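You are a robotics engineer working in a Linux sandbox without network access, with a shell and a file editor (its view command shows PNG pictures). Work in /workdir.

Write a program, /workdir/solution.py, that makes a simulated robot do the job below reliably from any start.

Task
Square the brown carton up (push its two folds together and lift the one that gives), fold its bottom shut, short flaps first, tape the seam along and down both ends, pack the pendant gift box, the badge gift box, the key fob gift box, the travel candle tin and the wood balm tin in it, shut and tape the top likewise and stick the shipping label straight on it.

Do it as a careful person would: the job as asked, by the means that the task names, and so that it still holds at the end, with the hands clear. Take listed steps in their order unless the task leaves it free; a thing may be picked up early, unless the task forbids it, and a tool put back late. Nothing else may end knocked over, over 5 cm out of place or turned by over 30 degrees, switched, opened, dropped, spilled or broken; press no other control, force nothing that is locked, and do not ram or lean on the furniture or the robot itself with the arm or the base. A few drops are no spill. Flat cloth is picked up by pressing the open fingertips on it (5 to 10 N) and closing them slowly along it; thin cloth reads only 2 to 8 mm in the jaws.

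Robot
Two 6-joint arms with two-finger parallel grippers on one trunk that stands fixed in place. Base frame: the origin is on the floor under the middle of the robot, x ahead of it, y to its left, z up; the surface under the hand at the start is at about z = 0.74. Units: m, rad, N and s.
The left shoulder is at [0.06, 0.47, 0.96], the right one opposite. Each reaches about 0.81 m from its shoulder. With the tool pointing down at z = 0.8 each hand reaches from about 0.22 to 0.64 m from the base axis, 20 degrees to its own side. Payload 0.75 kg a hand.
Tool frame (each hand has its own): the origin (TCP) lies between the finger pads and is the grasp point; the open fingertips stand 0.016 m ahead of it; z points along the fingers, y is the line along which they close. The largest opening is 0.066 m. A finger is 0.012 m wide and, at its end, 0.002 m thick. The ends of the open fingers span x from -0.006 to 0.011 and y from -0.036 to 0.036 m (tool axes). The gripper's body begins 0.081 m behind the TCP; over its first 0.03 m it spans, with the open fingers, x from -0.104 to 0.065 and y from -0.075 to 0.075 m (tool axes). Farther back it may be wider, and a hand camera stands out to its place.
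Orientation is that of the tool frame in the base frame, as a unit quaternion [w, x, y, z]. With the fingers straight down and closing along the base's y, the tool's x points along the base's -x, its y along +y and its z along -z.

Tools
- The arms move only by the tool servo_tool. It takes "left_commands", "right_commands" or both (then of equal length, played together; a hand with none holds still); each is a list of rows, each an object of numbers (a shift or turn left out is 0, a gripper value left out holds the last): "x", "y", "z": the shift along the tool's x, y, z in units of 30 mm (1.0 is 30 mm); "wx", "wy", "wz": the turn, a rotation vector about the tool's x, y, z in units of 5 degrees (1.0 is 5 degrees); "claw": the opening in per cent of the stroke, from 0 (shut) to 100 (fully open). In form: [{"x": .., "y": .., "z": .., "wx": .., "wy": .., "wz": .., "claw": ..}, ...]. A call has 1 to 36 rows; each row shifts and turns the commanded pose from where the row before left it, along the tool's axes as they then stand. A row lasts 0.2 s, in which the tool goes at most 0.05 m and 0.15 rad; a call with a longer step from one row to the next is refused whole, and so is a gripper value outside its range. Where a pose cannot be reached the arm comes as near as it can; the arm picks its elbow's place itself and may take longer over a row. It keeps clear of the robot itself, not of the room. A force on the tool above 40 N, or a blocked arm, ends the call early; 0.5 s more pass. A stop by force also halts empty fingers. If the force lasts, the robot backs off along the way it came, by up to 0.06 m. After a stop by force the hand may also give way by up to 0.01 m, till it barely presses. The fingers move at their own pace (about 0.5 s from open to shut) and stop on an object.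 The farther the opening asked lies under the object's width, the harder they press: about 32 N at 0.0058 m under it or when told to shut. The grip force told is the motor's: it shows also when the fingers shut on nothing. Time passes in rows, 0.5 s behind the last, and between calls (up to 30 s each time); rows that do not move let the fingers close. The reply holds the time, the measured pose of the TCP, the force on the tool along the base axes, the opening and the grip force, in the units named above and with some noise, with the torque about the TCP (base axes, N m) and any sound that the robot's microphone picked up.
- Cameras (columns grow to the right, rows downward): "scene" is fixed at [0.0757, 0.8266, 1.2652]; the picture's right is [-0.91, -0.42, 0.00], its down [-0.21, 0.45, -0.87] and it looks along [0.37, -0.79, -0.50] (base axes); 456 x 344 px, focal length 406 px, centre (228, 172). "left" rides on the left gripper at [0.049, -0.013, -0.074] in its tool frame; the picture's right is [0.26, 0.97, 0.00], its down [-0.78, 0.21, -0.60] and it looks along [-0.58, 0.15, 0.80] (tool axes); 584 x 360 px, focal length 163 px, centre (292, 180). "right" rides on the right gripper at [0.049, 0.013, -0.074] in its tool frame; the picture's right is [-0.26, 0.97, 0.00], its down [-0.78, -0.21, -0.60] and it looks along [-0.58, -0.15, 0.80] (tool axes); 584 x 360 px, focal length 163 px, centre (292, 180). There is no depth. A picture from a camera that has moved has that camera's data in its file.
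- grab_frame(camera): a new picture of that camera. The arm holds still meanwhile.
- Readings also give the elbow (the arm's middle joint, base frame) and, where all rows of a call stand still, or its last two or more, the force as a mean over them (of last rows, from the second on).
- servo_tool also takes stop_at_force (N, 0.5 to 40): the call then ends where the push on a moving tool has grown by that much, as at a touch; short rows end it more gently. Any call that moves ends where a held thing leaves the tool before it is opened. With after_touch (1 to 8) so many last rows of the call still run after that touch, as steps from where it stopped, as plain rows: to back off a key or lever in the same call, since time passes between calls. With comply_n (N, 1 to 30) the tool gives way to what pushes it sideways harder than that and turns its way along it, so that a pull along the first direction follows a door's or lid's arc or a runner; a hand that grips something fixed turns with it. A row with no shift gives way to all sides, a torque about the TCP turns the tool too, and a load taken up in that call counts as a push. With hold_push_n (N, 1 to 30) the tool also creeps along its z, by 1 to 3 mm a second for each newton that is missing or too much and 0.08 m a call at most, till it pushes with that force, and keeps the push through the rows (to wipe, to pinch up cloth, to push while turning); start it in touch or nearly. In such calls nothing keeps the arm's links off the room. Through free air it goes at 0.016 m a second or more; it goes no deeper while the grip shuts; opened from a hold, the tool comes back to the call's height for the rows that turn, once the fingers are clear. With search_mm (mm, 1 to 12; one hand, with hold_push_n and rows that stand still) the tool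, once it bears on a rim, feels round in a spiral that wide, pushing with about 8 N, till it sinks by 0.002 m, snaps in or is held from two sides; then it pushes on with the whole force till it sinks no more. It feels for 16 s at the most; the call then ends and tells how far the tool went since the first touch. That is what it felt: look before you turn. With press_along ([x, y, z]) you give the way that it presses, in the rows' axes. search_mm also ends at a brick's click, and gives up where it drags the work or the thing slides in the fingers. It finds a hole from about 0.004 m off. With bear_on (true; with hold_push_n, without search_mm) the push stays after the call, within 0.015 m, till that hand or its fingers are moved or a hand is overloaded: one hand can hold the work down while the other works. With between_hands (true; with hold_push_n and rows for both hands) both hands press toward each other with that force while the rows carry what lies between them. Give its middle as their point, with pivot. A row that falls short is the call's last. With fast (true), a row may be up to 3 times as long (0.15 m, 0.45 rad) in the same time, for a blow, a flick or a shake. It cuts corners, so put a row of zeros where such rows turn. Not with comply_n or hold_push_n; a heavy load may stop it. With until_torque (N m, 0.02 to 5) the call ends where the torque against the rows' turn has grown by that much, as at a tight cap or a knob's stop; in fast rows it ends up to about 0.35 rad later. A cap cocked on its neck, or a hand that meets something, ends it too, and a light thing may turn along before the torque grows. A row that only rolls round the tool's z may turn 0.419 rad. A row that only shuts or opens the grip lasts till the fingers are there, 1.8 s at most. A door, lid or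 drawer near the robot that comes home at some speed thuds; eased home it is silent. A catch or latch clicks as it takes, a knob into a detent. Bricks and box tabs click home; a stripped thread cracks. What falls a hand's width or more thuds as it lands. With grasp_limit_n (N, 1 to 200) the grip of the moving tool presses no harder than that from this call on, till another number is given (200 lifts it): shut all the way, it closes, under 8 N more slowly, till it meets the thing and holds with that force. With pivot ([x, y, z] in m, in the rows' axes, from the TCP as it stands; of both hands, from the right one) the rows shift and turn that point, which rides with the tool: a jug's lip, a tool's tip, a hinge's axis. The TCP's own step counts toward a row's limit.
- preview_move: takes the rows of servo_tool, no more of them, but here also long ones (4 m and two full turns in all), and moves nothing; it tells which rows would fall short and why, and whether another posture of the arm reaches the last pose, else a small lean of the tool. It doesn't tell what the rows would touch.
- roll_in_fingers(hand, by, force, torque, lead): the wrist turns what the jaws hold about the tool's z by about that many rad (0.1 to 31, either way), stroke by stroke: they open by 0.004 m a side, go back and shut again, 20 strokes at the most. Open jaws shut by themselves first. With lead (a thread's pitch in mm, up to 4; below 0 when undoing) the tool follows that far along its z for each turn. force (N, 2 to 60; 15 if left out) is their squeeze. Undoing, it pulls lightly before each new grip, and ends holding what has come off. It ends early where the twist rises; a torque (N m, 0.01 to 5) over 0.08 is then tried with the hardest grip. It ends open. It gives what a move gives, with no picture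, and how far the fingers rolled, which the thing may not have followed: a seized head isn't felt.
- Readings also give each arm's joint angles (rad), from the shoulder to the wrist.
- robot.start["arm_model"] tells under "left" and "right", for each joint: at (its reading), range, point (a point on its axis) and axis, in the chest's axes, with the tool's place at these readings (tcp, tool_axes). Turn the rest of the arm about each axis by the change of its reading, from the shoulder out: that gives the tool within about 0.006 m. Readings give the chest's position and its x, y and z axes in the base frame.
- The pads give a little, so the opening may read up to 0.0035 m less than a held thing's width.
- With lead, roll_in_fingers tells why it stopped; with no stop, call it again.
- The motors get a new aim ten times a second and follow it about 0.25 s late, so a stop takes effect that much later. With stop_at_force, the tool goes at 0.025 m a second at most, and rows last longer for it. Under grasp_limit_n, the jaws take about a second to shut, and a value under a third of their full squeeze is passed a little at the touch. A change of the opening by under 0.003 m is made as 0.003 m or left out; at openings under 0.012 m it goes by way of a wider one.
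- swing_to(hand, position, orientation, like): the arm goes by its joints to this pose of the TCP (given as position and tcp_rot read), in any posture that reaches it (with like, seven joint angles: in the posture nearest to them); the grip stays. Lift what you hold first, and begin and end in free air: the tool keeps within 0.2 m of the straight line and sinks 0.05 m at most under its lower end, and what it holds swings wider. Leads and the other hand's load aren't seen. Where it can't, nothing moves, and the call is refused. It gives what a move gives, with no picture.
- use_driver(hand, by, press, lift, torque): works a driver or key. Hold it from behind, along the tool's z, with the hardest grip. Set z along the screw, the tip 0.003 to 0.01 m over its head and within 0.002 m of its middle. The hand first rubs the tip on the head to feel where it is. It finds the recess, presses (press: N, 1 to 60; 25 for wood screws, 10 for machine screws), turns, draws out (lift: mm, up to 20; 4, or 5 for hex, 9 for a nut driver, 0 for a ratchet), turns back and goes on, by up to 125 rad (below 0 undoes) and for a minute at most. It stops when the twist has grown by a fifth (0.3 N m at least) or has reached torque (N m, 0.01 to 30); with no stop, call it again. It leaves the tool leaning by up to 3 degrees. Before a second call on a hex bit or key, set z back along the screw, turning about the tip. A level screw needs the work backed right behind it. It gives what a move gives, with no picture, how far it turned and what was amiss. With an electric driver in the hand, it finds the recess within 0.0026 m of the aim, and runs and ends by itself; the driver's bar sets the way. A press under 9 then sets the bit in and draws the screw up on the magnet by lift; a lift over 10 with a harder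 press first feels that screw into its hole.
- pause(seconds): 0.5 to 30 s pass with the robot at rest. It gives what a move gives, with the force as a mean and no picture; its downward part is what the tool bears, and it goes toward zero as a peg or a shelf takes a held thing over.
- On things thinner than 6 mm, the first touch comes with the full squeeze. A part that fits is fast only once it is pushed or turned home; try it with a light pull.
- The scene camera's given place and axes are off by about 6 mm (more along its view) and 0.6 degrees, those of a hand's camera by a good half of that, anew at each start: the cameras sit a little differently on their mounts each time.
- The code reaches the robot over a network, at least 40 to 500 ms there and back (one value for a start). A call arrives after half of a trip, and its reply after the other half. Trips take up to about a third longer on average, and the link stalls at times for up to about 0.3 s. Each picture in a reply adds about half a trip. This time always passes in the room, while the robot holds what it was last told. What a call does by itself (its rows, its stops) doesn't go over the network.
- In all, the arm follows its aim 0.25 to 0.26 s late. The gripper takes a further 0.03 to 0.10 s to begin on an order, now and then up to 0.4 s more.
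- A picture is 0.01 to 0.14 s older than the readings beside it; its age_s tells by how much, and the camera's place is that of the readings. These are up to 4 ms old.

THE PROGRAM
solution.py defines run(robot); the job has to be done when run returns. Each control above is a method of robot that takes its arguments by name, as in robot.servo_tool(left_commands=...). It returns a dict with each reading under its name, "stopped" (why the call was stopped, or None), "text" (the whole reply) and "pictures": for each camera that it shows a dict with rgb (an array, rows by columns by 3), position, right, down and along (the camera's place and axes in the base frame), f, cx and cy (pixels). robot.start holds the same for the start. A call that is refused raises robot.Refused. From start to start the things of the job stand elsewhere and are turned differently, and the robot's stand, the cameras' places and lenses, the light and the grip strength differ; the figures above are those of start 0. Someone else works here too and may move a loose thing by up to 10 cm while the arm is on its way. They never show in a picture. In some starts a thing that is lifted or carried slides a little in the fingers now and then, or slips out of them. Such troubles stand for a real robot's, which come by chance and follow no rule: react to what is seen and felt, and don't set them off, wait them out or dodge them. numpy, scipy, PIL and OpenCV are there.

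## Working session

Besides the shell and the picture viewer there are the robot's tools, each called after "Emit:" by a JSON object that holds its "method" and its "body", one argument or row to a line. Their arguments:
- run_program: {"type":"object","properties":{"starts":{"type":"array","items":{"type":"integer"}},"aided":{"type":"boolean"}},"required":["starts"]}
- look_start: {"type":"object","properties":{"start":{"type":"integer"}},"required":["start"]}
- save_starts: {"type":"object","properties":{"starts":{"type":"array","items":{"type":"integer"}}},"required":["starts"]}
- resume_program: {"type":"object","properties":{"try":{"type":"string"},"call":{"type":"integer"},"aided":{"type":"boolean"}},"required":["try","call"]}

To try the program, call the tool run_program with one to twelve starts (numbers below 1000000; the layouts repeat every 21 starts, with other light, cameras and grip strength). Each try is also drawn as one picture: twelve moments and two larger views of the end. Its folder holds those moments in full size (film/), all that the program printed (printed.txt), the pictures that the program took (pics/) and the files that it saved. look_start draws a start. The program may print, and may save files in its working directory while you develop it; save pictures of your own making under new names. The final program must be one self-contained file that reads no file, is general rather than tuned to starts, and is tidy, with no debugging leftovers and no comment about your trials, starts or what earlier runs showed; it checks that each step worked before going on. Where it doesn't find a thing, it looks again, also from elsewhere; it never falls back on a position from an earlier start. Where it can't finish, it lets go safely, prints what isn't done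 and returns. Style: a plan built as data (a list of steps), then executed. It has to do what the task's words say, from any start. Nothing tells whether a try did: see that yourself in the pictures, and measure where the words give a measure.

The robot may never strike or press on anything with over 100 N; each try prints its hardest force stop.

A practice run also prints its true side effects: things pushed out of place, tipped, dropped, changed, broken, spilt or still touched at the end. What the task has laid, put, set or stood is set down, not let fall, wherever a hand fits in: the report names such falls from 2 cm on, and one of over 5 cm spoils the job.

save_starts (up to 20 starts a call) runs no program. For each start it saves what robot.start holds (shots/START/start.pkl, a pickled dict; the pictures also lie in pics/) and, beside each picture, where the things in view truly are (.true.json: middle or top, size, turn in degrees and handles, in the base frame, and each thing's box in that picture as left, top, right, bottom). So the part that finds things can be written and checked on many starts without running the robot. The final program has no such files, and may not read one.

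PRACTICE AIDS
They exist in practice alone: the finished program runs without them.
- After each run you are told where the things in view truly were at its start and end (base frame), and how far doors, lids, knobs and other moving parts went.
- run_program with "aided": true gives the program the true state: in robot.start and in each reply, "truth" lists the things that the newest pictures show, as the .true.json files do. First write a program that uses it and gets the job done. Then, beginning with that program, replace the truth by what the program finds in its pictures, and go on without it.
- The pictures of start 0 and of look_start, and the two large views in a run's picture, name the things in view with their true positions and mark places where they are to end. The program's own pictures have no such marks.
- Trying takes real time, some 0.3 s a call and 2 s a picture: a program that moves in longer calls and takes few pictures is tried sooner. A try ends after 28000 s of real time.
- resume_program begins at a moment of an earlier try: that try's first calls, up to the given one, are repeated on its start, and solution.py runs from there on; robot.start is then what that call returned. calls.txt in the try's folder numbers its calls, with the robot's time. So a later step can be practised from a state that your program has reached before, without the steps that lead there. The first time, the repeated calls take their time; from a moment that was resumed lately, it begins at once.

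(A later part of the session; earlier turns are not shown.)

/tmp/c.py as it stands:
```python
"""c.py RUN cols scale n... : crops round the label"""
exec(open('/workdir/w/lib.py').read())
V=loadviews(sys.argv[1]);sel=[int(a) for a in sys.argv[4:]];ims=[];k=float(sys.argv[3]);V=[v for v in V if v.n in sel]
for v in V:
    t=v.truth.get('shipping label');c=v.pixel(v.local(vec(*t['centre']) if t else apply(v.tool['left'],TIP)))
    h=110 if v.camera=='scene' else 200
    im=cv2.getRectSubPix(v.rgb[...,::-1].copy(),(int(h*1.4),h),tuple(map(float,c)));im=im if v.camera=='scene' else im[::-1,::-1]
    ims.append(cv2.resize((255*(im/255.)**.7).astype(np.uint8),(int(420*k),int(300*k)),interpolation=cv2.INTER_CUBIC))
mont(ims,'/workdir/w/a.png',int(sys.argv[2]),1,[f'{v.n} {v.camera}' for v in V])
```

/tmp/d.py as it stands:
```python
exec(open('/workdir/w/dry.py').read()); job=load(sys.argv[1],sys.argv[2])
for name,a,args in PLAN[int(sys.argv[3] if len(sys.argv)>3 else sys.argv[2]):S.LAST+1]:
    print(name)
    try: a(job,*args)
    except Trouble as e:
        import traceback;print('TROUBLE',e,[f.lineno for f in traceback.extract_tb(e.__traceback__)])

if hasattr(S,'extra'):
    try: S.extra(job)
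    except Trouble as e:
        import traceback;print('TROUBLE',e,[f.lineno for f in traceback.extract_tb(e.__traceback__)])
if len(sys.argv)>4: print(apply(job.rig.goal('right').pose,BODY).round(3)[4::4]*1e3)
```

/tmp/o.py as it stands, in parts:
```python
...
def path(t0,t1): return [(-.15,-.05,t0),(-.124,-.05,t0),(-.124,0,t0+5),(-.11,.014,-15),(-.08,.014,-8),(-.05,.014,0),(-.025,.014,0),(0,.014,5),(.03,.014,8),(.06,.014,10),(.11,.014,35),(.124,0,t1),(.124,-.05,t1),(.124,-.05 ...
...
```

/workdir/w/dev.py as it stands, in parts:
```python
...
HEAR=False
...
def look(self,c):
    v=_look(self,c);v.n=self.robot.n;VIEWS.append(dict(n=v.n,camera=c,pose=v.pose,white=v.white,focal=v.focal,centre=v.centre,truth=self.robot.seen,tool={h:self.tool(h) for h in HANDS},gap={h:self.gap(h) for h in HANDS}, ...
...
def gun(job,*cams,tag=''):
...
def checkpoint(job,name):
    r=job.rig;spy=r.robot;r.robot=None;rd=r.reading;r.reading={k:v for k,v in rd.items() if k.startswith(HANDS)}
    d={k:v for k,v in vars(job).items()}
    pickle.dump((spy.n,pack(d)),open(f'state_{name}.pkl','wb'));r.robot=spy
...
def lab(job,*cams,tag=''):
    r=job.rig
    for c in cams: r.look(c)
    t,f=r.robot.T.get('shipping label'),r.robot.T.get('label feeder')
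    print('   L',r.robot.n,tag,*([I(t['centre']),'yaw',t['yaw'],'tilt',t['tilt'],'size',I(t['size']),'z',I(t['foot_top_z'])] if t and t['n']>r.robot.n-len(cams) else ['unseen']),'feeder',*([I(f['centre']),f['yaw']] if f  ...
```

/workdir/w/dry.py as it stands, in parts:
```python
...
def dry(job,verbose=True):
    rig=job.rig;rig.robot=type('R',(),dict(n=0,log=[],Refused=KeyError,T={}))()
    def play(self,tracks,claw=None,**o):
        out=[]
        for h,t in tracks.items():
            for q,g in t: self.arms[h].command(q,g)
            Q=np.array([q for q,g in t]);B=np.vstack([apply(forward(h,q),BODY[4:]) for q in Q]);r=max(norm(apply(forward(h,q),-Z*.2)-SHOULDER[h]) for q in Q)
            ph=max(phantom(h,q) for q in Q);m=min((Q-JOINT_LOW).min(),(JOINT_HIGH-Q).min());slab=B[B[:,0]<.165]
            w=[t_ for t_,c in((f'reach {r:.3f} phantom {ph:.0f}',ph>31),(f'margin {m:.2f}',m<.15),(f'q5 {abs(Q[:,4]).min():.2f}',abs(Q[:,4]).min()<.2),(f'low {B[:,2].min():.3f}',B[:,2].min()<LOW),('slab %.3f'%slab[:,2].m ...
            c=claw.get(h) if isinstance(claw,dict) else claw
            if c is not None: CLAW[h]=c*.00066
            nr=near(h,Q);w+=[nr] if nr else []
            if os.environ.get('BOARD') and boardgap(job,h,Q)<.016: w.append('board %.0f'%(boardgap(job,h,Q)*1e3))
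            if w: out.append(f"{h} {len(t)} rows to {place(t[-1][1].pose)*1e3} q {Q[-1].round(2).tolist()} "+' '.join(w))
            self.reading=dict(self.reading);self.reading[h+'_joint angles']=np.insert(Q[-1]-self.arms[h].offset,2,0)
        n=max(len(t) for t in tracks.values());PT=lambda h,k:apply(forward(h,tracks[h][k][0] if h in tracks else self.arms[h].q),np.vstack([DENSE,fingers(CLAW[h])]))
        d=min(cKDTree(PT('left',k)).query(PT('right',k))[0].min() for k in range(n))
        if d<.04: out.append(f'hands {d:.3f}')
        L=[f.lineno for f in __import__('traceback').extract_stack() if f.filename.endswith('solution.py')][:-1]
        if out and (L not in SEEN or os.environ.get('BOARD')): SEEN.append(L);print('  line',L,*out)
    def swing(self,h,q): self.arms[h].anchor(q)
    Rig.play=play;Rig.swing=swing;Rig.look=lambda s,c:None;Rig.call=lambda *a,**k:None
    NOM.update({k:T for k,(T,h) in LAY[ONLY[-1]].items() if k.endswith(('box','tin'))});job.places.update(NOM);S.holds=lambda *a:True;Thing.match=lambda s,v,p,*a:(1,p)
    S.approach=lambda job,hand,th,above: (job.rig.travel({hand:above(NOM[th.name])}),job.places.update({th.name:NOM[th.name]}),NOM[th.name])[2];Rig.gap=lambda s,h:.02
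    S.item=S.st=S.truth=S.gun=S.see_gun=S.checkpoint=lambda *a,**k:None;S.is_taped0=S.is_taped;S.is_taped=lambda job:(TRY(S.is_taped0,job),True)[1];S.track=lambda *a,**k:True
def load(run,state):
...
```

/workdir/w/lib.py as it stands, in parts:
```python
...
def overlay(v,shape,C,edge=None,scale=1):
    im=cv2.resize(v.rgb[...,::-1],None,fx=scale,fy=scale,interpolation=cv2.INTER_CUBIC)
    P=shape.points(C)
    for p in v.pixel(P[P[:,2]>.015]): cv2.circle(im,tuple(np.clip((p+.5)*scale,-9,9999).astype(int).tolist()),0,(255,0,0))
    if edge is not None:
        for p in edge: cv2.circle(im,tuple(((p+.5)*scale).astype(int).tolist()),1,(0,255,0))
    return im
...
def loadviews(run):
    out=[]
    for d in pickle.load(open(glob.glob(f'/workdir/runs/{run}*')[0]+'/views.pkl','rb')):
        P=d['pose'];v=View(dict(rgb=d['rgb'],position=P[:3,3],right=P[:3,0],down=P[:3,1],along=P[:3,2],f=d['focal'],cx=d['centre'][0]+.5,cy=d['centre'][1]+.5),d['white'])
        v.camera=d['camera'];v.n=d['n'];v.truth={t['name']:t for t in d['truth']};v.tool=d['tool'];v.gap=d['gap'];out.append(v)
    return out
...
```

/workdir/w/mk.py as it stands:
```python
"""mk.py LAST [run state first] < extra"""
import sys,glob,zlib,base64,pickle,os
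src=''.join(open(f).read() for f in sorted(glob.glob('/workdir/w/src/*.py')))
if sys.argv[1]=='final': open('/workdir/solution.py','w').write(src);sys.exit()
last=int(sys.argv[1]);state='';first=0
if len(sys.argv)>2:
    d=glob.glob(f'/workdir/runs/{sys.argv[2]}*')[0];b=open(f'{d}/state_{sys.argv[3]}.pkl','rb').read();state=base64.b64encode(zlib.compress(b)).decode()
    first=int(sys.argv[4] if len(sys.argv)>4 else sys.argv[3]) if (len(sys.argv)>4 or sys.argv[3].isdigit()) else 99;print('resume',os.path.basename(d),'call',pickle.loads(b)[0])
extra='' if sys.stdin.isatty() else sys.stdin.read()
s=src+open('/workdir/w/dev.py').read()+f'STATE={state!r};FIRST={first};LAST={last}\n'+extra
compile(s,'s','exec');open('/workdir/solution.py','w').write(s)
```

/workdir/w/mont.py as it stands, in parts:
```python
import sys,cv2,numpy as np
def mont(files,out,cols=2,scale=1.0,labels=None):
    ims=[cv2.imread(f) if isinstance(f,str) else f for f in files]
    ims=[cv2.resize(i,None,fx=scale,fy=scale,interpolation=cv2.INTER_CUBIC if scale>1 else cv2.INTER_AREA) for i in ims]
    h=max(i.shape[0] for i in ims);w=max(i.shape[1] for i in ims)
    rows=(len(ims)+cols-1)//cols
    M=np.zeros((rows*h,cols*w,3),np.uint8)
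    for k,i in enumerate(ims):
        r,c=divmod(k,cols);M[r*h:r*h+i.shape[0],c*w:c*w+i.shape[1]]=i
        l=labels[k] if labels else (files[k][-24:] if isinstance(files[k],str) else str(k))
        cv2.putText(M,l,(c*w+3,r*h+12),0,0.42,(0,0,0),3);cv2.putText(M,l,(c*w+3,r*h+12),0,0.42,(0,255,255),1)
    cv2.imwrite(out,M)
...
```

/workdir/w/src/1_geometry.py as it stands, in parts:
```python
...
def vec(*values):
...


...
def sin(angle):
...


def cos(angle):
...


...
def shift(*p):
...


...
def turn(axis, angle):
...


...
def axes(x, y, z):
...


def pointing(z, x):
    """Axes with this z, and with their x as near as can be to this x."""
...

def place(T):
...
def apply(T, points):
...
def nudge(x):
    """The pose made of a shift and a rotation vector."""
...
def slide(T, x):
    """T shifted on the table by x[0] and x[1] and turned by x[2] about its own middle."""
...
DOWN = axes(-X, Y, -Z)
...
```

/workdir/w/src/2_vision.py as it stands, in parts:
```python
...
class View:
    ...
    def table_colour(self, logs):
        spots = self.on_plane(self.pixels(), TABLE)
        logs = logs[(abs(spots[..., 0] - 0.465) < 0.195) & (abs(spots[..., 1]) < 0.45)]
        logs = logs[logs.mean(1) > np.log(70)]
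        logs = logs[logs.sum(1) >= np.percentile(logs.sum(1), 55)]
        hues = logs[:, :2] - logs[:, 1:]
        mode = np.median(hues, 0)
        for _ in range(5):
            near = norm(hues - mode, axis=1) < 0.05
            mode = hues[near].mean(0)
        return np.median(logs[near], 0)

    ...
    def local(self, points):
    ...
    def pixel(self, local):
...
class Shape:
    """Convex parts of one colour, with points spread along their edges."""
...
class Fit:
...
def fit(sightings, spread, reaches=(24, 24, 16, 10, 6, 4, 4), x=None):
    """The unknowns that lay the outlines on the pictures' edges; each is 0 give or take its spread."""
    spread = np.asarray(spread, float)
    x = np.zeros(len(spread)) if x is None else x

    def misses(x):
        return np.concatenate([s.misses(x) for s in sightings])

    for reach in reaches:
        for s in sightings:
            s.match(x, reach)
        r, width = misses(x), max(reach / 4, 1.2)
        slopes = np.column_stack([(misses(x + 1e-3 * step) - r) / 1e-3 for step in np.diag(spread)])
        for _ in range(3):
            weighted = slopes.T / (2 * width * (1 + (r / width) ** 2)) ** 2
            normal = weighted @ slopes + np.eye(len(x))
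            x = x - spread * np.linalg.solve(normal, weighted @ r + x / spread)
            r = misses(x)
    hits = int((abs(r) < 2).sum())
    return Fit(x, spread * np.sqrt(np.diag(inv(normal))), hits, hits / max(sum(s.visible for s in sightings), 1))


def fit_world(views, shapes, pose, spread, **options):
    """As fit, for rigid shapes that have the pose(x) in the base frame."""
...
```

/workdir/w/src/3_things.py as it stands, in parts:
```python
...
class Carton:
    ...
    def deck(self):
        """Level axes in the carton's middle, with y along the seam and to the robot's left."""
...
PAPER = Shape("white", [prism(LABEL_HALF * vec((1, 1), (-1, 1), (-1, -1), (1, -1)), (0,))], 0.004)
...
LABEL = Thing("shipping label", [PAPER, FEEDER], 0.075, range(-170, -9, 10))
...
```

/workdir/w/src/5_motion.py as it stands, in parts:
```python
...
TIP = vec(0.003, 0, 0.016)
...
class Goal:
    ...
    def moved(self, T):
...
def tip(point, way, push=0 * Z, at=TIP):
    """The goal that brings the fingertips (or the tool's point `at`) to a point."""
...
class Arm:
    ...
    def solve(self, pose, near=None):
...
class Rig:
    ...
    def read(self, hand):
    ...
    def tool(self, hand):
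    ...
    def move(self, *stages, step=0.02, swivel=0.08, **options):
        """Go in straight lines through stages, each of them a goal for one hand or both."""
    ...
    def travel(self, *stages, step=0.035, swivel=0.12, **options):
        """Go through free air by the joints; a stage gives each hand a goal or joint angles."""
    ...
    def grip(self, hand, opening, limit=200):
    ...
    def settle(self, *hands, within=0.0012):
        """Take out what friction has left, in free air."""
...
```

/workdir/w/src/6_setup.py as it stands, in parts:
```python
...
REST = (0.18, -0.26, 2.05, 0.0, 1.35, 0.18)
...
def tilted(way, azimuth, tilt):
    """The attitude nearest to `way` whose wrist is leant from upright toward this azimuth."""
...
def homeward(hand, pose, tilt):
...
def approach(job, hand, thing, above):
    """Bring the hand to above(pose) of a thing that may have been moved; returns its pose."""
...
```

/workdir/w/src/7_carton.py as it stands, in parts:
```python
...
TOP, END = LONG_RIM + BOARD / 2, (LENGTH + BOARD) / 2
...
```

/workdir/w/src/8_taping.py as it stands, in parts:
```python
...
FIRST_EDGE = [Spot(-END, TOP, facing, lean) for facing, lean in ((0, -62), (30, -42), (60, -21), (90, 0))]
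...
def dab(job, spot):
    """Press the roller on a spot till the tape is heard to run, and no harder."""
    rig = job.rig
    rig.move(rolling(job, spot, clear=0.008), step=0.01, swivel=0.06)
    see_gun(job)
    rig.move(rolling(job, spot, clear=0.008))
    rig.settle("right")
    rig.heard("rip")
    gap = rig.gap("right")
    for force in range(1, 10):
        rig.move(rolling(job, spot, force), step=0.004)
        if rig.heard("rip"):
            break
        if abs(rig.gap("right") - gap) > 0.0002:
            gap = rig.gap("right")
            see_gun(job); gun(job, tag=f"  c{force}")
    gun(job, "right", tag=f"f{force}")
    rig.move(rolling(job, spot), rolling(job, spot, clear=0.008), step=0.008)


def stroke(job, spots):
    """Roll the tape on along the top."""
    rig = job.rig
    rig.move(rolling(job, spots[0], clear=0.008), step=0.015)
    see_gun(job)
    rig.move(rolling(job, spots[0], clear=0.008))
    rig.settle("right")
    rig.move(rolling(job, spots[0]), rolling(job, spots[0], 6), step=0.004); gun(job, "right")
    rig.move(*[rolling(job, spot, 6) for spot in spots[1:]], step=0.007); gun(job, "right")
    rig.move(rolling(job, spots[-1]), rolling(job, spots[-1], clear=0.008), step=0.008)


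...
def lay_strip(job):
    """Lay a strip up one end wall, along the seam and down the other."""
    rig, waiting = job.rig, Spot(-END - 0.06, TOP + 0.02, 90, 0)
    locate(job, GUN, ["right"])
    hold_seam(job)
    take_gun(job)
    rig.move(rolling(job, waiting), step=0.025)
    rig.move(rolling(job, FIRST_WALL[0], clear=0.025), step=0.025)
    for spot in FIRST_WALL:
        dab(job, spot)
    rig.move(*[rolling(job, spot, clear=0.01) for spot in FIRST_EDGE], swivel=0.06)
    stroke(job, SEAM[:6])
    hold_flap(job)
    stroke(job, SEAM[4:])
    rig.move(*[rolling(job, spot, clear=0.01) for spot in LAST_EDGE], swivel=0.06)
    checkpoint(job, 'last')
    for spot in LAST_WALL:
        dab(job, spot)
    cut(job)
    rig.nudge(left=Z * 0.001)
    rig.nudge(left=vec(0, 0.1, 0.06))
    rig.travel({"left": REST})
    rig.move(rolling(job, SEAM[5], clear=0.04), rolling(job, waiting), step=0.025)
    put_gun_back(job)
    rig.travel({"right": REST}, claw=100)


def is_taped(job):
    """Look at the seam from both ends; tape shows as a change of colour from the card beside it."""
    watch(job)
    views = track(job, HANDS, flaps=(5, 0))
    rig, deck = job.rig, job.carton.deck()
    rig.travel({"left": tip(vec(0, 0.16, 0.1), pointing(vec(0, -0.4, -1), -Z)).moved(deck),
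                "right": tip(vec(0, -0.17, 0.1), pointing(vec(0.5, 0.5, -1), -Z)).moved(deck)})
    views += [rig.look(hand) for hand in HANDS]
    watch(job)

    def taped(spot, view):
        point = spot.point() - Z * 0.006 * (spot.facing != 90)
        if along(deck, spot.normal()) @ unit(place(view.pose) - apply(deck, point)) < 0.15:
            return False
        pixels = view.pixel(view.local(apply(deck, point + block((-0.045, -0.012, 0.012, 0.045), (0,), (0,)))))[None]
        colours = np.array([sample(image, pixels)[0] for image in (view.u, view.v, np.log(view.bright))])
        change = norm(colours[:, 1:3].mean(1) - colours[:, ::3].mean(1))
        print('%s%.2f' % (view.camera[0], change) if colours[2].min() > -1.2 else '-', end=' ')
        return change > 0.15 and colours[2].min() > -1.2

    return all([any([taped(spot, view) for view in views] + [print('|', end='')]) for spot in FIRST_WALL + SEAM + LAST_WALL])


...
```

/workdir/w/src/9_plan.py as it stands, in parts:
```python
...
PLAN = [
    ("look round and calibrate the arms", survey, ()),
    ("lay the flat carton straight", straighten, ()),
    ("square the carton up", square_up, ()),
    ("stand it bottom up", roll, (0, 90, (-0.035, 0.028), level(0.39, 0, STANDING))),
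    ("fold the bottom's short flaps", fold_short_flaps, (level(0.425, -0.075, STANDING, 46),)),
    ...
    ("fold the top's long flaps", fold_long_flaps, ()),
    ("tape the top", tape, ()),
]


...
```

View /workdir/w/a.png

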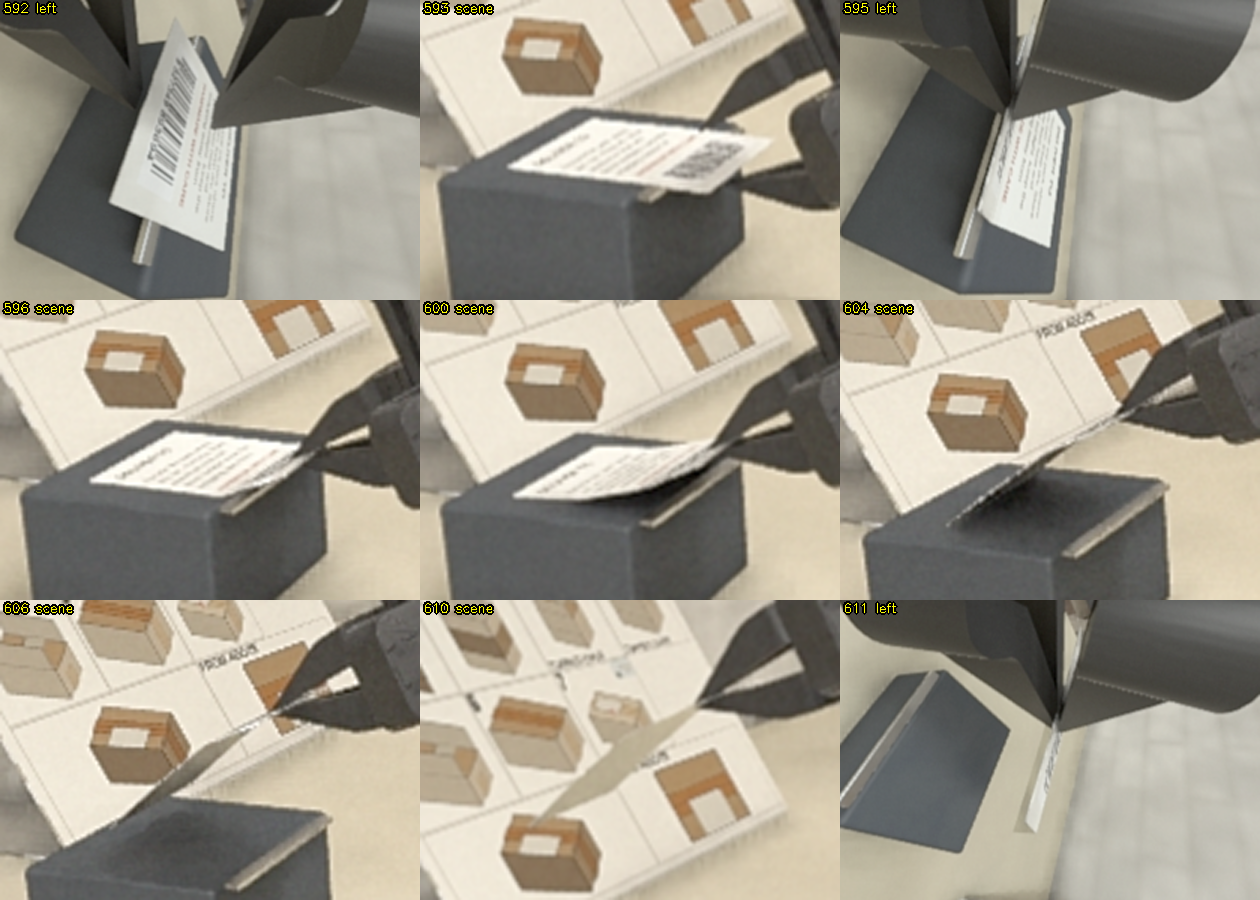

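```bash
cd /workdir; cat > w/src/8b_label.py <<'E'


# ---------------------------------------------------------------- the label

NIP, NIP_TILT = vec(0, -0.041, 0), 25
# How far the fingers are ahead of their place at the flat label, and above it, while it peels off or rolls on.
PEEL = [(0.001, 0.008), (0.002, 0.02), (0.007, 0.035), (0.013, 0.048), (0.019, 0.058), (0.019, 0.09)]


def nipping(label, ahead=0, above=0):
    """The left hand's stage with one finger under the label's free end and one on it."""
    return {"left": tip(NIP + vec(0, ahead, above), pointing(vec(0, cos(NIP_TILT), -sin(NIP_TILT)), X)).moved(label)}


def take_label(job):
    rig = job.rig
    label = approach(job, "left", LABEL, lambda pose: tip(apply(pose, vec(0, -0.03, 0.09)), homeward("left", DOWN, 20)))
    rig.travel({"left": REST})
    rig.swing("left", rig.arms["left"].solve(nipping(label, -0.03, 0.12)["left"].pose, -vec(*REST)))
    rig.move(nipping(label, -0.04, 0.04))
    rig.settle("left")
    view = rig.look("left")
    r = fit_world([view], [PAPER], lambda x: shift(x[3] * Z) @ slide(label, x), (0.01, 0.01, 3, 0.005), reaches=(12, 8, 6, 4, 4)); print(r.x * 1e3, r.share)
    rig.move(nipping(label, -0.035), claw=45)
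    rig.settle("left")
    rig.move(nipping(label), nipping(label, 0.001, 0.005), step=0.008)
    rig.settle("left")
    rig.grip("left", 0, limit=15)
    lab(job, "scene")
    rig.move(*[nipping(label, *point) for point in PEEL], step=0.005)
    lab(job, "scene")


def pressing(label, x, y, above=0, force=0):
    """The right hand's stage with its fingertips side by side across the label."""
    way = tilted(label @ axes(Y, X, -Z), -100, 20)
    return {"right": tip(apply(label, vec(x, y, above)), way, -Z * force)}


def stick_label(job):
    rig = job.rig
    label = job.carton.deck() @ shift(0.032, 0, TOP) @ turn(Z, 180)
    take_label(job)
    rig.travel(nipping(label, 0.019, 0.11))
    rig.move(nipping(label, 0.019, 0.075))
    rig.settle("left")
    lab(job, "right", "scene")
    for point in reversed(PEEL[:-1]):
        rig.move(nipping(label, *point), step=0.004); lab(job, "scene")
    rig.travel(pressing(label, 0, 0.04, 0.06), claw=0)
    for y in (0.045, 0.025, 0.005):
        rig.move(pressing(label, 0, y, 0.01), pressing(label, 0, y), pressing(label, 0, y, 0, 8), step=0.006); lab(job, "right")
        if y > 0.01: rig.move(pressing(label, 0, y, 0.01))
    checkpoint(job, 'laid')
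    rig.move(nipping(label, 0.003, 0.012), claw=20); lab(job, "scene")
    for back in (-0.005, -0.012, -0.02, -0.04):
        rig.move(nipping(label, back, 0.012), step=0.003); lab(job, "left", "scene")
    rig.move(nipping(label, -0.06, 0.12))
    rig.move(pressing(label, 0, 0.005, 0.01))
    for y in (-0.015, -0.035, -0.05):
        rig.move(pressing(label, 0, y, 0.01), pressing(label, 0, y), pressing(label, 0, y, 0, 8), pressing(label, 0, y, 0.01), step=0.006); lab(job, "scene")
    rig.move(pressing(label, 0, 0, 0.08)); lab(job, "right", "scene")
E
python3 - <<'E'
import sys;sys.path.insert(0,'/workdir/w');from rep import *
rep('9_','''    ("tape the top", tape, ()),
''','''    ("tape the top", tape, ()),
    ("stick the label on", stick_label, ()),
''')
rep('8_','for spot in FIRST_EDGE], swivel=0.06)','for spot in FIRST_EDGE], swivel=0.035)',"""        print('%s%.2f' % (view.camera[0], change) if colours[2].min() > -1.2 else '-', end=' ')
""","",""" + [print('|', end='')])""",")",'''    gun(job, "right", tag=f"f{force}")
''','''    print(f"f{force}", end=" ")
''','; gun(job, "right")','','''; gun(job, tag=f"  c{force}")''','; print("c", end="")')
rep('5_','''        for _ in range(3):
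            idle''','''        for _ in range(5):
            idle''')
rep('dry.py',"S.item=S.st=","S.lab=S.item=S.st=","if k.endswith(('box','tin'))","if k.endswith(('box','tin','label'))","S.holds=lambda","S.fit_world=lambda *a,**k:Fit(np.zeros(len(a[3])),0,99,1);S.holds=lambda")
E
python3 w/mk.py 19 084 19 </dev/null; for n in 0 1 2 3 4; do ONLY=$n SKIP="box tin shipp" BOARD= python3 /tmp/d.py 084 19; done; cat > /tmp/x.py <<'E'
_sl=stick_label
def stick_label(job):
    global HEAR;HEAR=True;_sl(job)
PLAN[19]=('label',stick_label,())
E
python3 w/mk.py 19 084 18 </tmp/x.py
```

```text
resume 084_start4 call 574
stick the label on
[0. 0. 0. 0.] 1
  line [1510] hands 0.039
  line [1511] hands 0.029
  line [1513] hands 0.008
  line [1515] hands 0.009
  line [1516] hands 0.013
  line [1517] hands 0.018
  line [1519] hands 0.009
  line [1520] hands 0.007
stick the label on
[0. 0. 0. 0.] 1
  line [1510] hands 0.039
  line [1511] hands 0.029
  line [1513] hands 0.008
  line [1515] hands 0.009
  line [1516] hands 0.013
  line [1517] hands 0.018
  line [1519] hands 0.009
  line [1520] hands 0.007
stick the label on
TROUBLE the left arm cannot reach [0.7 0.3 0.9] [4, 1501, 1475, 66, 748, 625]
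stick the label on
[0. 0. 0. 0.] 1
  line [1510] hands 0.039
  line [1511] hands 0.029
  line [1513] hands 0.008
  line [1515] hands 0.009
  line [1516] hands 0.013
  line [1517] hands 0.018
  line [1519] hands 0.009
  line [1520] hands 0.007
stick the label on
[0. 0. 0. 0.] 1
  line [1510] hands 0.039
  line [1511] hands 0.029
  line [1513] hands 0.008
  line [1515] hands 0.009
  line [1516] hands 0.013
  line [1517] hands 0.018
  line [1519] hands 0.009
  line [1520] hands 0.007
resume 084_start4 call 447
```

```bash
cd /workdir; python3 - <<'E'
import sys;sys.path.insert(0,'/workdir/w');from rep import *
rep('8b','tip(apply(pose, vec(0, -0.03, 0.09)), homeward("left", DOWN, 20))','tip(apply(pose, vec(0, -0.05, 0.08)), homeward("left", shift(place(pose)) @ DOWN, 30))','tilted(label @ axes(Y, X, -Z), -100, 20)','tilted(label @ axes(-Y, -X, -Z), -85, 35)')
E
python3 w/mk.py 19 084 19 </dev/null; for n in 2 4; do ONLY=$n SKIP="box tin shipp" BOARD= python3 /tmp/d.py 084 19; done; python3 w/mk.py 19 084 18 </tmp/x.py
```

```text
resume 084_start4 call 574
stick the label on
[0. 0. 0. 0.] 1
  line [1510] hands 0.040
  line [1513] hands 0.039
  line [1519] hands 0.036
stick the label on
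[0. 0. 0. 0.] 1
  line [1510] hands 0.040
  line [1513] hands 0.039
  line [1519] hands 0.036
resume 084_start4 call 447
```

Emit:
{"method": "resume_program", "body": {
  "try": "084_start4",
  "call": 447,
  "aided": true
}}

```text
start 4: the program ran to its end; ended at 702 s after 21 calls; force stops 12, the hardest at 45 N; side effects: order carton back bottom is still touched; picture: runs/087_start4/film.png
truly, at the start (base frame, m): brown carton middle [0.425, 0.105, 0.742], turned -90.0 degrees; pendant gift box middle [0.31, 0.295, 0.753], turned -86.0 degrees; brown carton inside top [0.38, 0.105, 0.818], turned -90.0 degrees; badge gift box middle [0.315, 0.39, 0.756], turned -96.0 degrees; key fob gift box middle [0.395, 0.3, 0.751], turned -93.0 degrees; travel candle tin middle [0.405, 0.4, 0.759], turned -90.0 degrees; wood balm tin middle [0.435, -0.39, 0.752], turned -90.0 degrees; shipping label middle [0.54, 0.34, 0.815], turned -90.0 degrees; brown carton back bottom flap middle [0.336, -0.045, 0.751], turned to 0.0 degrees (shut 90.0, open 0.0); brown carton front bottom flap middle [0.336, 0.105, 0.742], turned to 0.0 degrees (shut 90.0, open 0.0); brown carton back wall middle [0.425, -0.045, 0.751], turned to 178.0 degrees (shut 90.0, open 0.0); brown carton left bottom flap middle [0.34, 0.14, 0.748], turned to 0.0 degrees (shut 90.0, open 0.0); brown carton left wall middle [0.425, 0.14, 0.748], turned to 2.0 degrees (shut 90.0, open 0.0); label feeder middle [0.566, 0.34, 0.777], turned -90.0 degrees; brown carton back top flap middle [0.514, -0.045, 0.751], turned to 0.0 degrees (shut 90.0, open 0.0); brown carton front top flap middle [0.514, 0.105, 0.742], turned to 0.0 degrees (shut 90.0, open 0.0)
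truly, at the end (base frame, m): brown carton middle [0.352, -0.201, 0.866], turned 15.0 degrees; pendant gift box middle [0.31, 0.295, 0.753], turned -86.0 degrees; brown carton inside top [0.332, -0.127, 0.911], turned 15.0 degrees; badge gift box middle [0.315, 0.39, 0.756], turned -96.0 degrees; key fob gift box middle [0.395, 0.3, 0.751], turned -93.0 degrees; travel candle tin middle [0.384, 0.396, 0.759], turned -103.0 degrees; wood balm tin middle [0.399, -0.406, 0.752], turned -106.0 degrees; shipping label middle [0.591, 0.342, 0.815], turned -80.0 degrees; brown carton back bottom flap middle [0.322, -0.089, 0.911], turned to 99.0 degrees (shut 90.0, open 0.0); brown carton back wall middle [0.312, -0.052, 0.866], turned to 90.1 degrees (shut 90.0, open 0.0); brown carton right bottom flap middle [0.429, -0.1, 0.877], turned to 162.0 degrees (shut 90.0, open 0.0); brown carton right wall middle [0.44, -0.097, 0.866], turned to 89.9 degrees (shut 90.0, open 0.0); brown carton front bottom flap middle [0.344, -0.169, 0.936], turned to 59.6 degrees (shut 90.0, open 0.0); brown carton back top flap middle [0.312, -0.053, 0.778], turned to 0.9 degrees (shut 90.0, open 0.0); brown carton right top flap middle [0.439, -0.097, 0.782], turned to 1.4 degrees (shut 90.0, open 0.0); brown carton left bottom flap middle [0.236, -0.153, 0.877], turned to 161.5 degrees (shut 90.0, open 0.0)
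truly, parts that move: brown carton back bottom flap turns from 90 (shut) to 0 (open) degrees: 0 at the start, 0 to 100.2 on the way, 99 at the end; brown carton front bottom flap turns from 90 (shut) to 0 (open) degrees: 0 at the start, 0 to 103.2 on the way, 59.6 at the end; brown carton back wall turns from 90 (shut) to 0 (open) degrees: 178 at the start, 89.2 to 178 on the way, 90.1 at the end; brown carton left bottom flap turns from 90 (shut) to 0 (open) degrees: 0 at the start, 0 to 165.7 on the way, 161.5 at the end; brown carton left wall turns from 90 (shut) to 0 (open) degrees: 2 at the start, 2 to 90.7 on the way, 90.7 at the end; brown carton back top flap turns from 90 (shut) to 0 (open) degrees: 0 at the start, -0.8 to 12.5 on the way, 0.9 at the end; brown carton front top flap turns from 90 (shut) to 0 (open) degrees: 0 at the start, -13.8 to 3.1 on the way, -0.6 at the end; brown carton right bottom flap turns from 90 (shut) to 0 (open) degrees: 97.5 at the start, 97.1 to 171.5 on the way, 162 at the end
    # 453 STOP stopped in row 5 (left hand): the force on the tool passed its limit at 40 N (the readings are from after the stop); the commanded pose is now the measured one
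    # 456 STOP stopped in row 8 (left hand): the force on the tool passed its limit at 40 N (the readings are from after the stop); the commanded pose is now the measured one
    # 459 STOP stopped in row 5 (left hand): the force on the tool passed its limit at 40 N (the readings are from after the stop); the commanded pose is now the measured one
    # 462 STOP stopped in row 5 (left hand): the force on the tool passed its limit at 40 N (the readings are from after the stop); the commanded pose is now the measured one
    # 465 STOP stopped in row 5 (left hand): the force on the tool passed its limit at 42 N (the readings are from after the stop); the commanded pose is now the measured one
FAILED at call 467 Blocked stopped in row 5 (left hand): the force on the tool passed its limit at 42 N (the readings are from after the stop); the commanded pose is now the measured one ['tape:1374', 'lay_strip:1327', 'hold_seam:1293', 'move:739', 'play:1578', 'play:727']
   >> 468  c [ 332.4 -126.2  866.1] yaw -254.8 est-true [ 22.3 -93.6 -73.4] -57.7 sq 87.7 wall 89.9 bb 99 rb 162 fb 60 lb 162
```

```bash
cd /workdir; cat > /tmp/x.py <<'E'
def extra(job):
    global HEAR;HEAR=True;stick_label(job)
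E
python3 w/mk.py 6 082 6 </tmp/x.py; ONLY=4 SKIP="shipp gun" python3 /tmp/d.py 082 6 | grep -v "phantom\|hands"
```

```text
resume 082_start4 call 102
tape the bottom
Traceback (most recent call last):
  File "/tmp/d.py", line 4, in <module>
    try: a(job,*args)
         ~^^^^^^^^^^^
  File "/workdir/solution.py", line 1375, in tape
    if is_taped(job):
       ~~~~~~~~^^^^^
  File "<string>", line 67, in <lambda>
  File "<string>", line 9, in TRY
  File "/workdir/solution.py", line 1357, in is_taped
    views += [rig.look(hand) for hand in HANDS]
TypeError: unsupported operand type(s) for +=: 'bool' and 'list'
```

Emit:
{"method": "resume_program", "body": {
  "try": "082_start4",
  "call": 102,
  "aided": true
}}

```text
start 4: the program ran to its end; ended at 432 s after 195 calls; force stops 0; side effects: none; picture: runs/088_start4/film.png
truly, at the start (base frame, m): brown carton middle [0.425, 0.105, 0.742], turned -90.0 degrees; pendant gift box middle [0.31, 0.295, 0.753], turned -86.0 degrees; brown carton inside top [0.38, 0.105, 0.818], turned -90.0 degrees; badge gift box middle [0.315, 0.39, 0.756], turned -96.0 degrees; key fob gift box middle [0.395, 0.3, 0.751], turned -93.0 degrees; travel candle tin middle [0.405, 0.4, 0.759], turned -90.0 degrees; wood balm tin middle [0.435, -0.39, 0.752], turned -90.0 degrees; shipping label middle [0.54, 0.34, 0.815], turned -90.0 degrees; brown carton back bottom flap middle [0.336, -0.045, 0.751], turned to 0.0 degrees (shut 90.0, open 0.0); brown carton front bottom flap middle [0.336, 0.105, 0.742], turned to 0.0 degrees (shut 90.0, open 0.0); brown carton back wall middle [0.425, -0.045, 0.751], turned to 178.0 degrees (shut 90.0, open 0.0); brown carton left bottom flap middle [0.34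, 0.14, 0.748], turned to 0.0 degrees (shut 90.0, open 0.0); brown carton left wall middle [0.425, 0.14, 0.748], turned to 2.0 degrees (shut 90.0, open 0.0); label feeder middle [0.566, 0.34, 0.777], turned -90.0 degrees; brown carton back top flap middle [0.514, -0.045, 0.751], turned to 0.0 degrees (shut 90.0, open 0.0); brown carton front top flap middle [0.514, 0.105, 0.742], turned to 0.0 degrees (shut 90.0, open 0.0)
truly, at the end (base frame, m): brown carton middle [0.365, -0.137, 0.866], turned -43.0 degrees; pendant gift box middle [0.31, 0.295, 0.753], turned -86.0 degrees; brown carton inside top [0.418, -0.081, 0.911], turned -43.0 degrees; badge gift box middle [0.315, 0.39, 0.756], turned -96.0 degrees; key fob gift box middle [0.395, 0.3, 0.751], turned -93.0 degrees; travel candle tin middle [0.405, 0.4, 0.759], turned -90.0 degrees; shipping label middle [0.446, -0.054, 0.919], turned -132.0 degrees; brown carton back bottom flap middle [0.449, -0.057, 0.917], turned to 90.5 degrees (shut 90.0, open 0.0); brown carton front bottom flap middle [0.391, -0.109, 0.917], turned to 90.3 degrees (shut 90.0, open 0.0); brown carton left bottom flap middle [0.365, -0.033, 0.908], turned to 97.4 degrees (shut 90.0, open 0.0); brown carton back wall middle [0.475, -0.029, 0.866], turned to 92.6 degrees (shut 90.0, open 0.0); brown carton left wall middle [0.339, -0.006, 0.866], turned to 87.4 degrees (shut 90.0, open 0.0); brown carton back top flap middle [0.476, -0.029, 0.778], turned to -0.7 degrees (shut 90.0, open 0.0); brown carton left top flap middle [0.339, -0.006, 0.782], turned to 0.0 degrees (shut 90.0, open 0.0); red tape gun middle [0.449, -0.287, 0.769], turned 5.0 degrees; leaflet middle [0.834, 0.03, 0.873], turned -90.0 degrees
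truly, parts that move: brown carton back bottom flap turns from 90 (shut) to 0 (open) degrees: 0 at the start, 0 to 90.5 on the way, 90.5 at the end; brown carton front bottom flap turns from 90 (shut) to 0 (open) degrees: 0 at the start, 0 to 90.5 on the way, 90.3 at the end; brown carton back wall turns from 90 (shut) to 0 (open) degrees: 178 at the start, 92.6 to 178 on the way, 92.6 at the end; brown carton left bottom flap turns from 90 (shut) to 0 (open) degrees: 0 at the start, 0 to 97.5 on the way, 97.4 at the end; brown carton left wall turns from 90 (shut) to 0 (open) degrees: 2 at the start, 2 to 87.4 on the way, 87.4 at the end; brown carton back top flap turns from 90 (shut) to 0 (open) degrees: 0 at the start, -0.7 to 1 on the way, -0.7 at the end; brown carton front top flap turns from 90 (shut) to 0 (open) degrees: 0 at the start, 0 to 2 on the way, 0.9 at the end; brown carton right bottom flap turns from 90 (shut) to 0 (open) degrees: 97.5 at the start, 97.4 to 97.5 on the way, 97.4 at the end
6  549,342,880 yaw -90.0 tilt 39 size 76,114,0 z 847,913 feeder 566,340,777 -90.0 tip 510,337,905 miss 0,-0,-0 F -1,0,-6 g0.0
   L 253  457,-58,967 yaw -132.0 tilt 39 size 76,114,0 z 933,1000 feeder 566,340,777 -90.0 tip 424,-41,991 miss 1,2,-3 F -1,2,-2 g0.0
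   L 255  457,-59,954 yaw -132.0 tilt 39 size 76,114,0 z 920,987 feeder 566,340,777 -90.0 tip 425,-42,977 miss 2,1,0 F 1,-0,3 g0.0
   L 257  455,-57,947 yaw -132.0 tilt 32 size 76,114,0 z 918,976 feeder 566,340,777 -90.0 tip 421,-38,968 miss 2,1,1 F 2,-1,3 g0.0
   L 259  453,-56,941 yaw -132.0 tilt 24 size 76,114,0 z 918,963 feeder 566,340,777 -90.0 tip 415,-34,954 miss 1,0,0 F 0,-0,2 g0.0
   L 261  452,-53,933 yaw -132.0 tilt 15 size 76,114,0 z 918,949 feeder 566,340,777 -90.0 tip 413,-30,939 miss 2,1,0 F 2,-1,3 g0.0
   L 263  451,-53,928 yaw -132.0 tilt 0 size 76,114,0 z 918,937 feeder 566,340,777 -90.0 tip 412,-30,928 miss 2,1,1 F -0,-0,3 g0.0
   L 266  451,-53,927 yaw -132.0 tilt 0 size 76,114,0 z 918,935 feeder 566,340,777 -90.0 tip 411,-30,926 miss 1,1,-1 F 2,-2,1 g0.0
   L 269  450,-53,927 yaw -132.0 tilt 0 size 76,114,0 z 918,935 feeder 566,340,777 -90.0 tip 411,-29,926 miss 1,1,-1 F 2,-1,1 g0.0
   L 272  450,-53,927 yaw -132.0 tilt 0 size 76,114,0 z 918,935 feeder 566,340,777 -90.0 tip 410,-30,926 miss 1,1,-0 F 2,-2,1 g0.0
   L 274  449,-53,926 yaw -132.0 tilt 0 size 76,114,0 z 918,934 feeder 566,340,777 -90.0 tip 411,-32,931 miss 0,-0,0 F 0,-1,-4 g13.2
   L 277  449,-52,925 yaw -132.0 tilt 0 size 76,114,0 z 918,931 feeder 566,340,777 -90.0 tip 408,-26,931 miss 2,1,0 F 4,-7,-3 g13.2
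   L 280  448,-52,923 yaw -132.0 tilt 0 size 76,114,0 z 918,928 feeder 566,340,777 -90.0 tip 402,-21,931 miss 2,1,0 F 3,-7,-2 g13.2
   L 283  448,-52,920 yaw -132.0 tilt 0 size 76,114,0 z 918,922 feeder 566,340,777 -90.0 tip 397,-16,932 miss 2,0,1 F 4,-7,-3 g13.2
   L 286  448,-52,920 yaw -132.0 tilt 0 size 76,114,0 z 918,922 feeder 566,340,777 -90.0 tip 383,-2,930 miss 3,1,-0 F 3,-7,-2 g13.2
   L 290  447,-53,919 yaw -132.0 tilt 1 size 76,114,0 z 918,921 feeder 566,340,777 -90.0 tip 366,11,1039 miss 1,1,1 F 1,-0,-4 g13.2
   L 292  447,-53,919 yaw -132.0 tilt 1 size 76,114,0 z 918,921 feeder 566,340,777 -90.0 tip 366,11,1041 miss 1,0,3 F 1,-1,-4 g13.2
   L 294  446,-54,919 yaw -132.0 tilt 1 size 76,114,0 z 918,919 feeder 566,340,777 -90.0 tip 365,10,1041 miss -0,-0,3 F 1,-1,-2 g13.2
   L 297  446,-54,919 yaw -132.0 tilt 1 size 76,114,0 z 918,919 feeder 566,340,777 -90.0 tip 365,10,1042 miss 0,-0,4 F 1,-1,-3 g13.2
```

```bash
cd /workdir; head -8 runs/088_start4/printed.txt | cut -c1-220; python3 /tmp/c.py 088 3 1 255 263 272 274 280 286 290 296 297
```

```text
f4 f1 f3 f4 f4 f3       match [91, 98, 90, 98] 312 0.91
[6] tape the bottom: done, call 229, t 360.2
   >> 229  c [424.5 -80.2 866.3] yaw 46.2 est-true [-5.7  4.2 -0.3] 1.1 sq 87.8 wall 87.4 lb 98 bb 90 fb 90 rb 98
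[ -1.4  -0.7 -56.7   0.1] 0.9787234042553191
   L 244  541,340,823 yaw -90.0 tilt 0 size 76,114,0 z 815,831 feeder 566,340,777 -90.0 tip 493,336,822 miss 1,-2,2 F -2,2,4 g0.0
   L 246  549,342,880 yaw -90.0 tilt 39 size 76,114,0 z 847,913 feeder 566,340,777 -90.0 tip 510,337,905 miss 0,-0,-0 F -1,0,-6 g0.0
   L 253  457,-58,967 yaw -132.0 tilt 39 size 76,114,0 z 933,1000 feeder 566,340,777 -90.0 tip 424,-41,991 miss 1,2,-3 F -1,2,-2 g0.0
   L 255  457,-59,954 yaw -132.0 tilt 39 size 76,114,0 z 920,987 feeder 566,340,777 -90.0 tip 425,-42,977 miss 2,1,0 F 1,-0,3 g0.0
```

View /workdir/w/a.png

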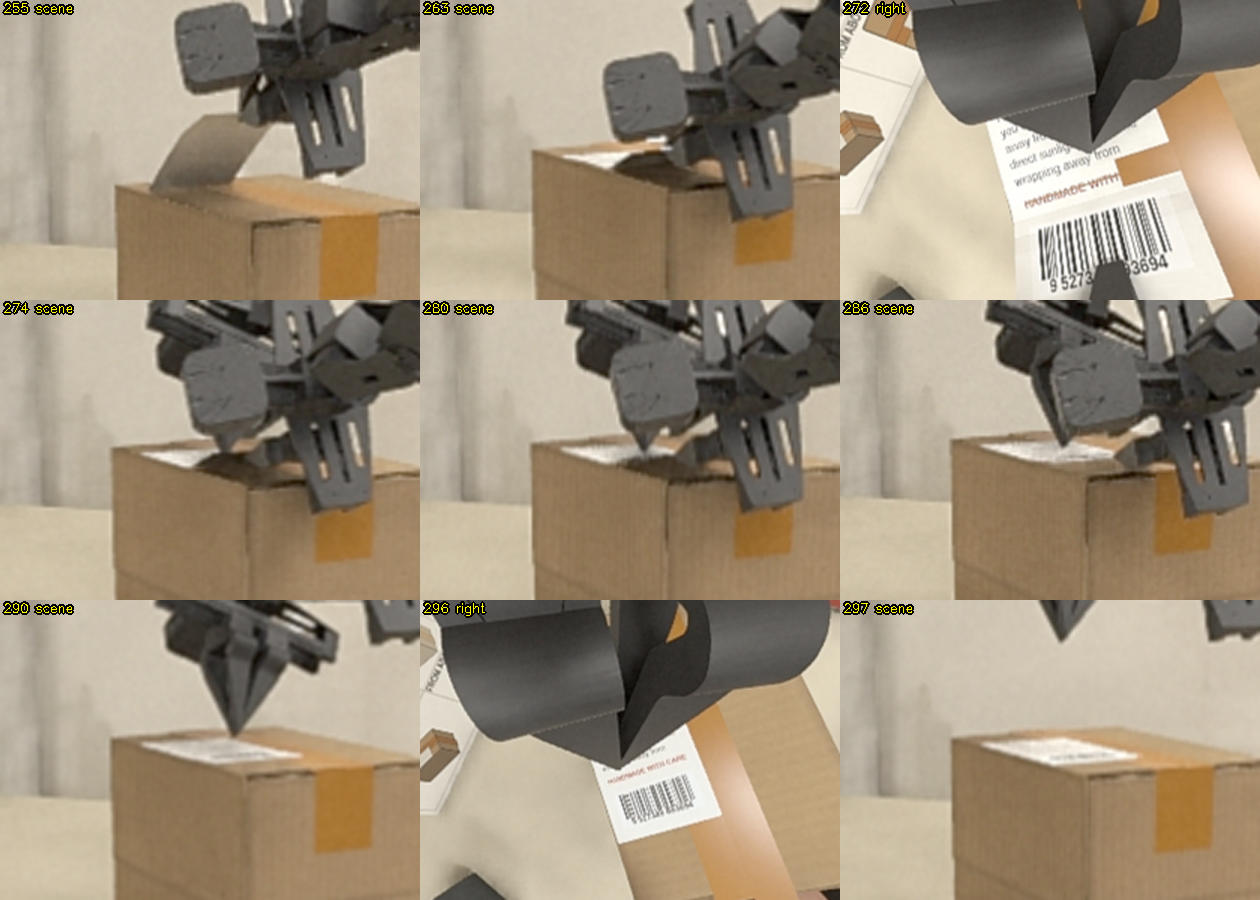

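```bash
cd /workdir; cat > /tmp/e.py <<'E'
exec(open('/workdir/w/lib.py').read())
V={v.n:v for v in loadviews('088')}
def hanging(slopes):
    P=[vec(0,-.016,0)]
    for l,s in zip((.038,.019,.019,.038),slopes): P.append(P[-1]+l*vec(0,cos(s),-sin(s)))
    P=np.array(P);return Shape('white',[(np.array([p+X*x for p in P[i:i+2] for x in (-.038,.038)]),[(0,2),(1,3)]+[(0,1)]*(i==0)+[(2,3)]*(i==3)) for i in range(4)],.004),P
S,P=hanging((0,9,14,16));print(apply(turn(X,-25),P)*1e3)
ims=[]
for n in (252,253):
    v=V[n];H=v.tool['left']@shift(TIP)@axes(X,Z,-Y)
    r=fit_world([v],[S],lambda x:H@nudge(x),(.006,.006,.003,.05,.02,.1));print(n,r.x*vec(1e3,1e3,1e3,57,57,57),r.hits,r.share)
    im=overlay(v,S,v.local(apply(H@nudge(r.x),S.corners)),scale=4);c=v.pixel(v.local(apply(H,vec(0,.04,0))))*4;ims.append(cv2.getRectSubPix(im,(600,500),tuple(map(float,c))))
mont(ims,'/workdir/w/a.png',2,1,['r','s'])
E
python3 /tmp/e.py
```

```text
[[  0.   -14.5    6.76]
 [  0.    19.94  -9.3 ]
 [  0.    35.69 -19.92]
 [  0.    50.46 -31.88]
 [  0.    79.14 -56.81]]
252 [-2.63 -0.07  0.82  0.32 -0.21 -0.29] 23 0.25555555555555554
253 [-0.    0.22 -0.14  0.04  0.01  0.1 ] 0 0.0
```

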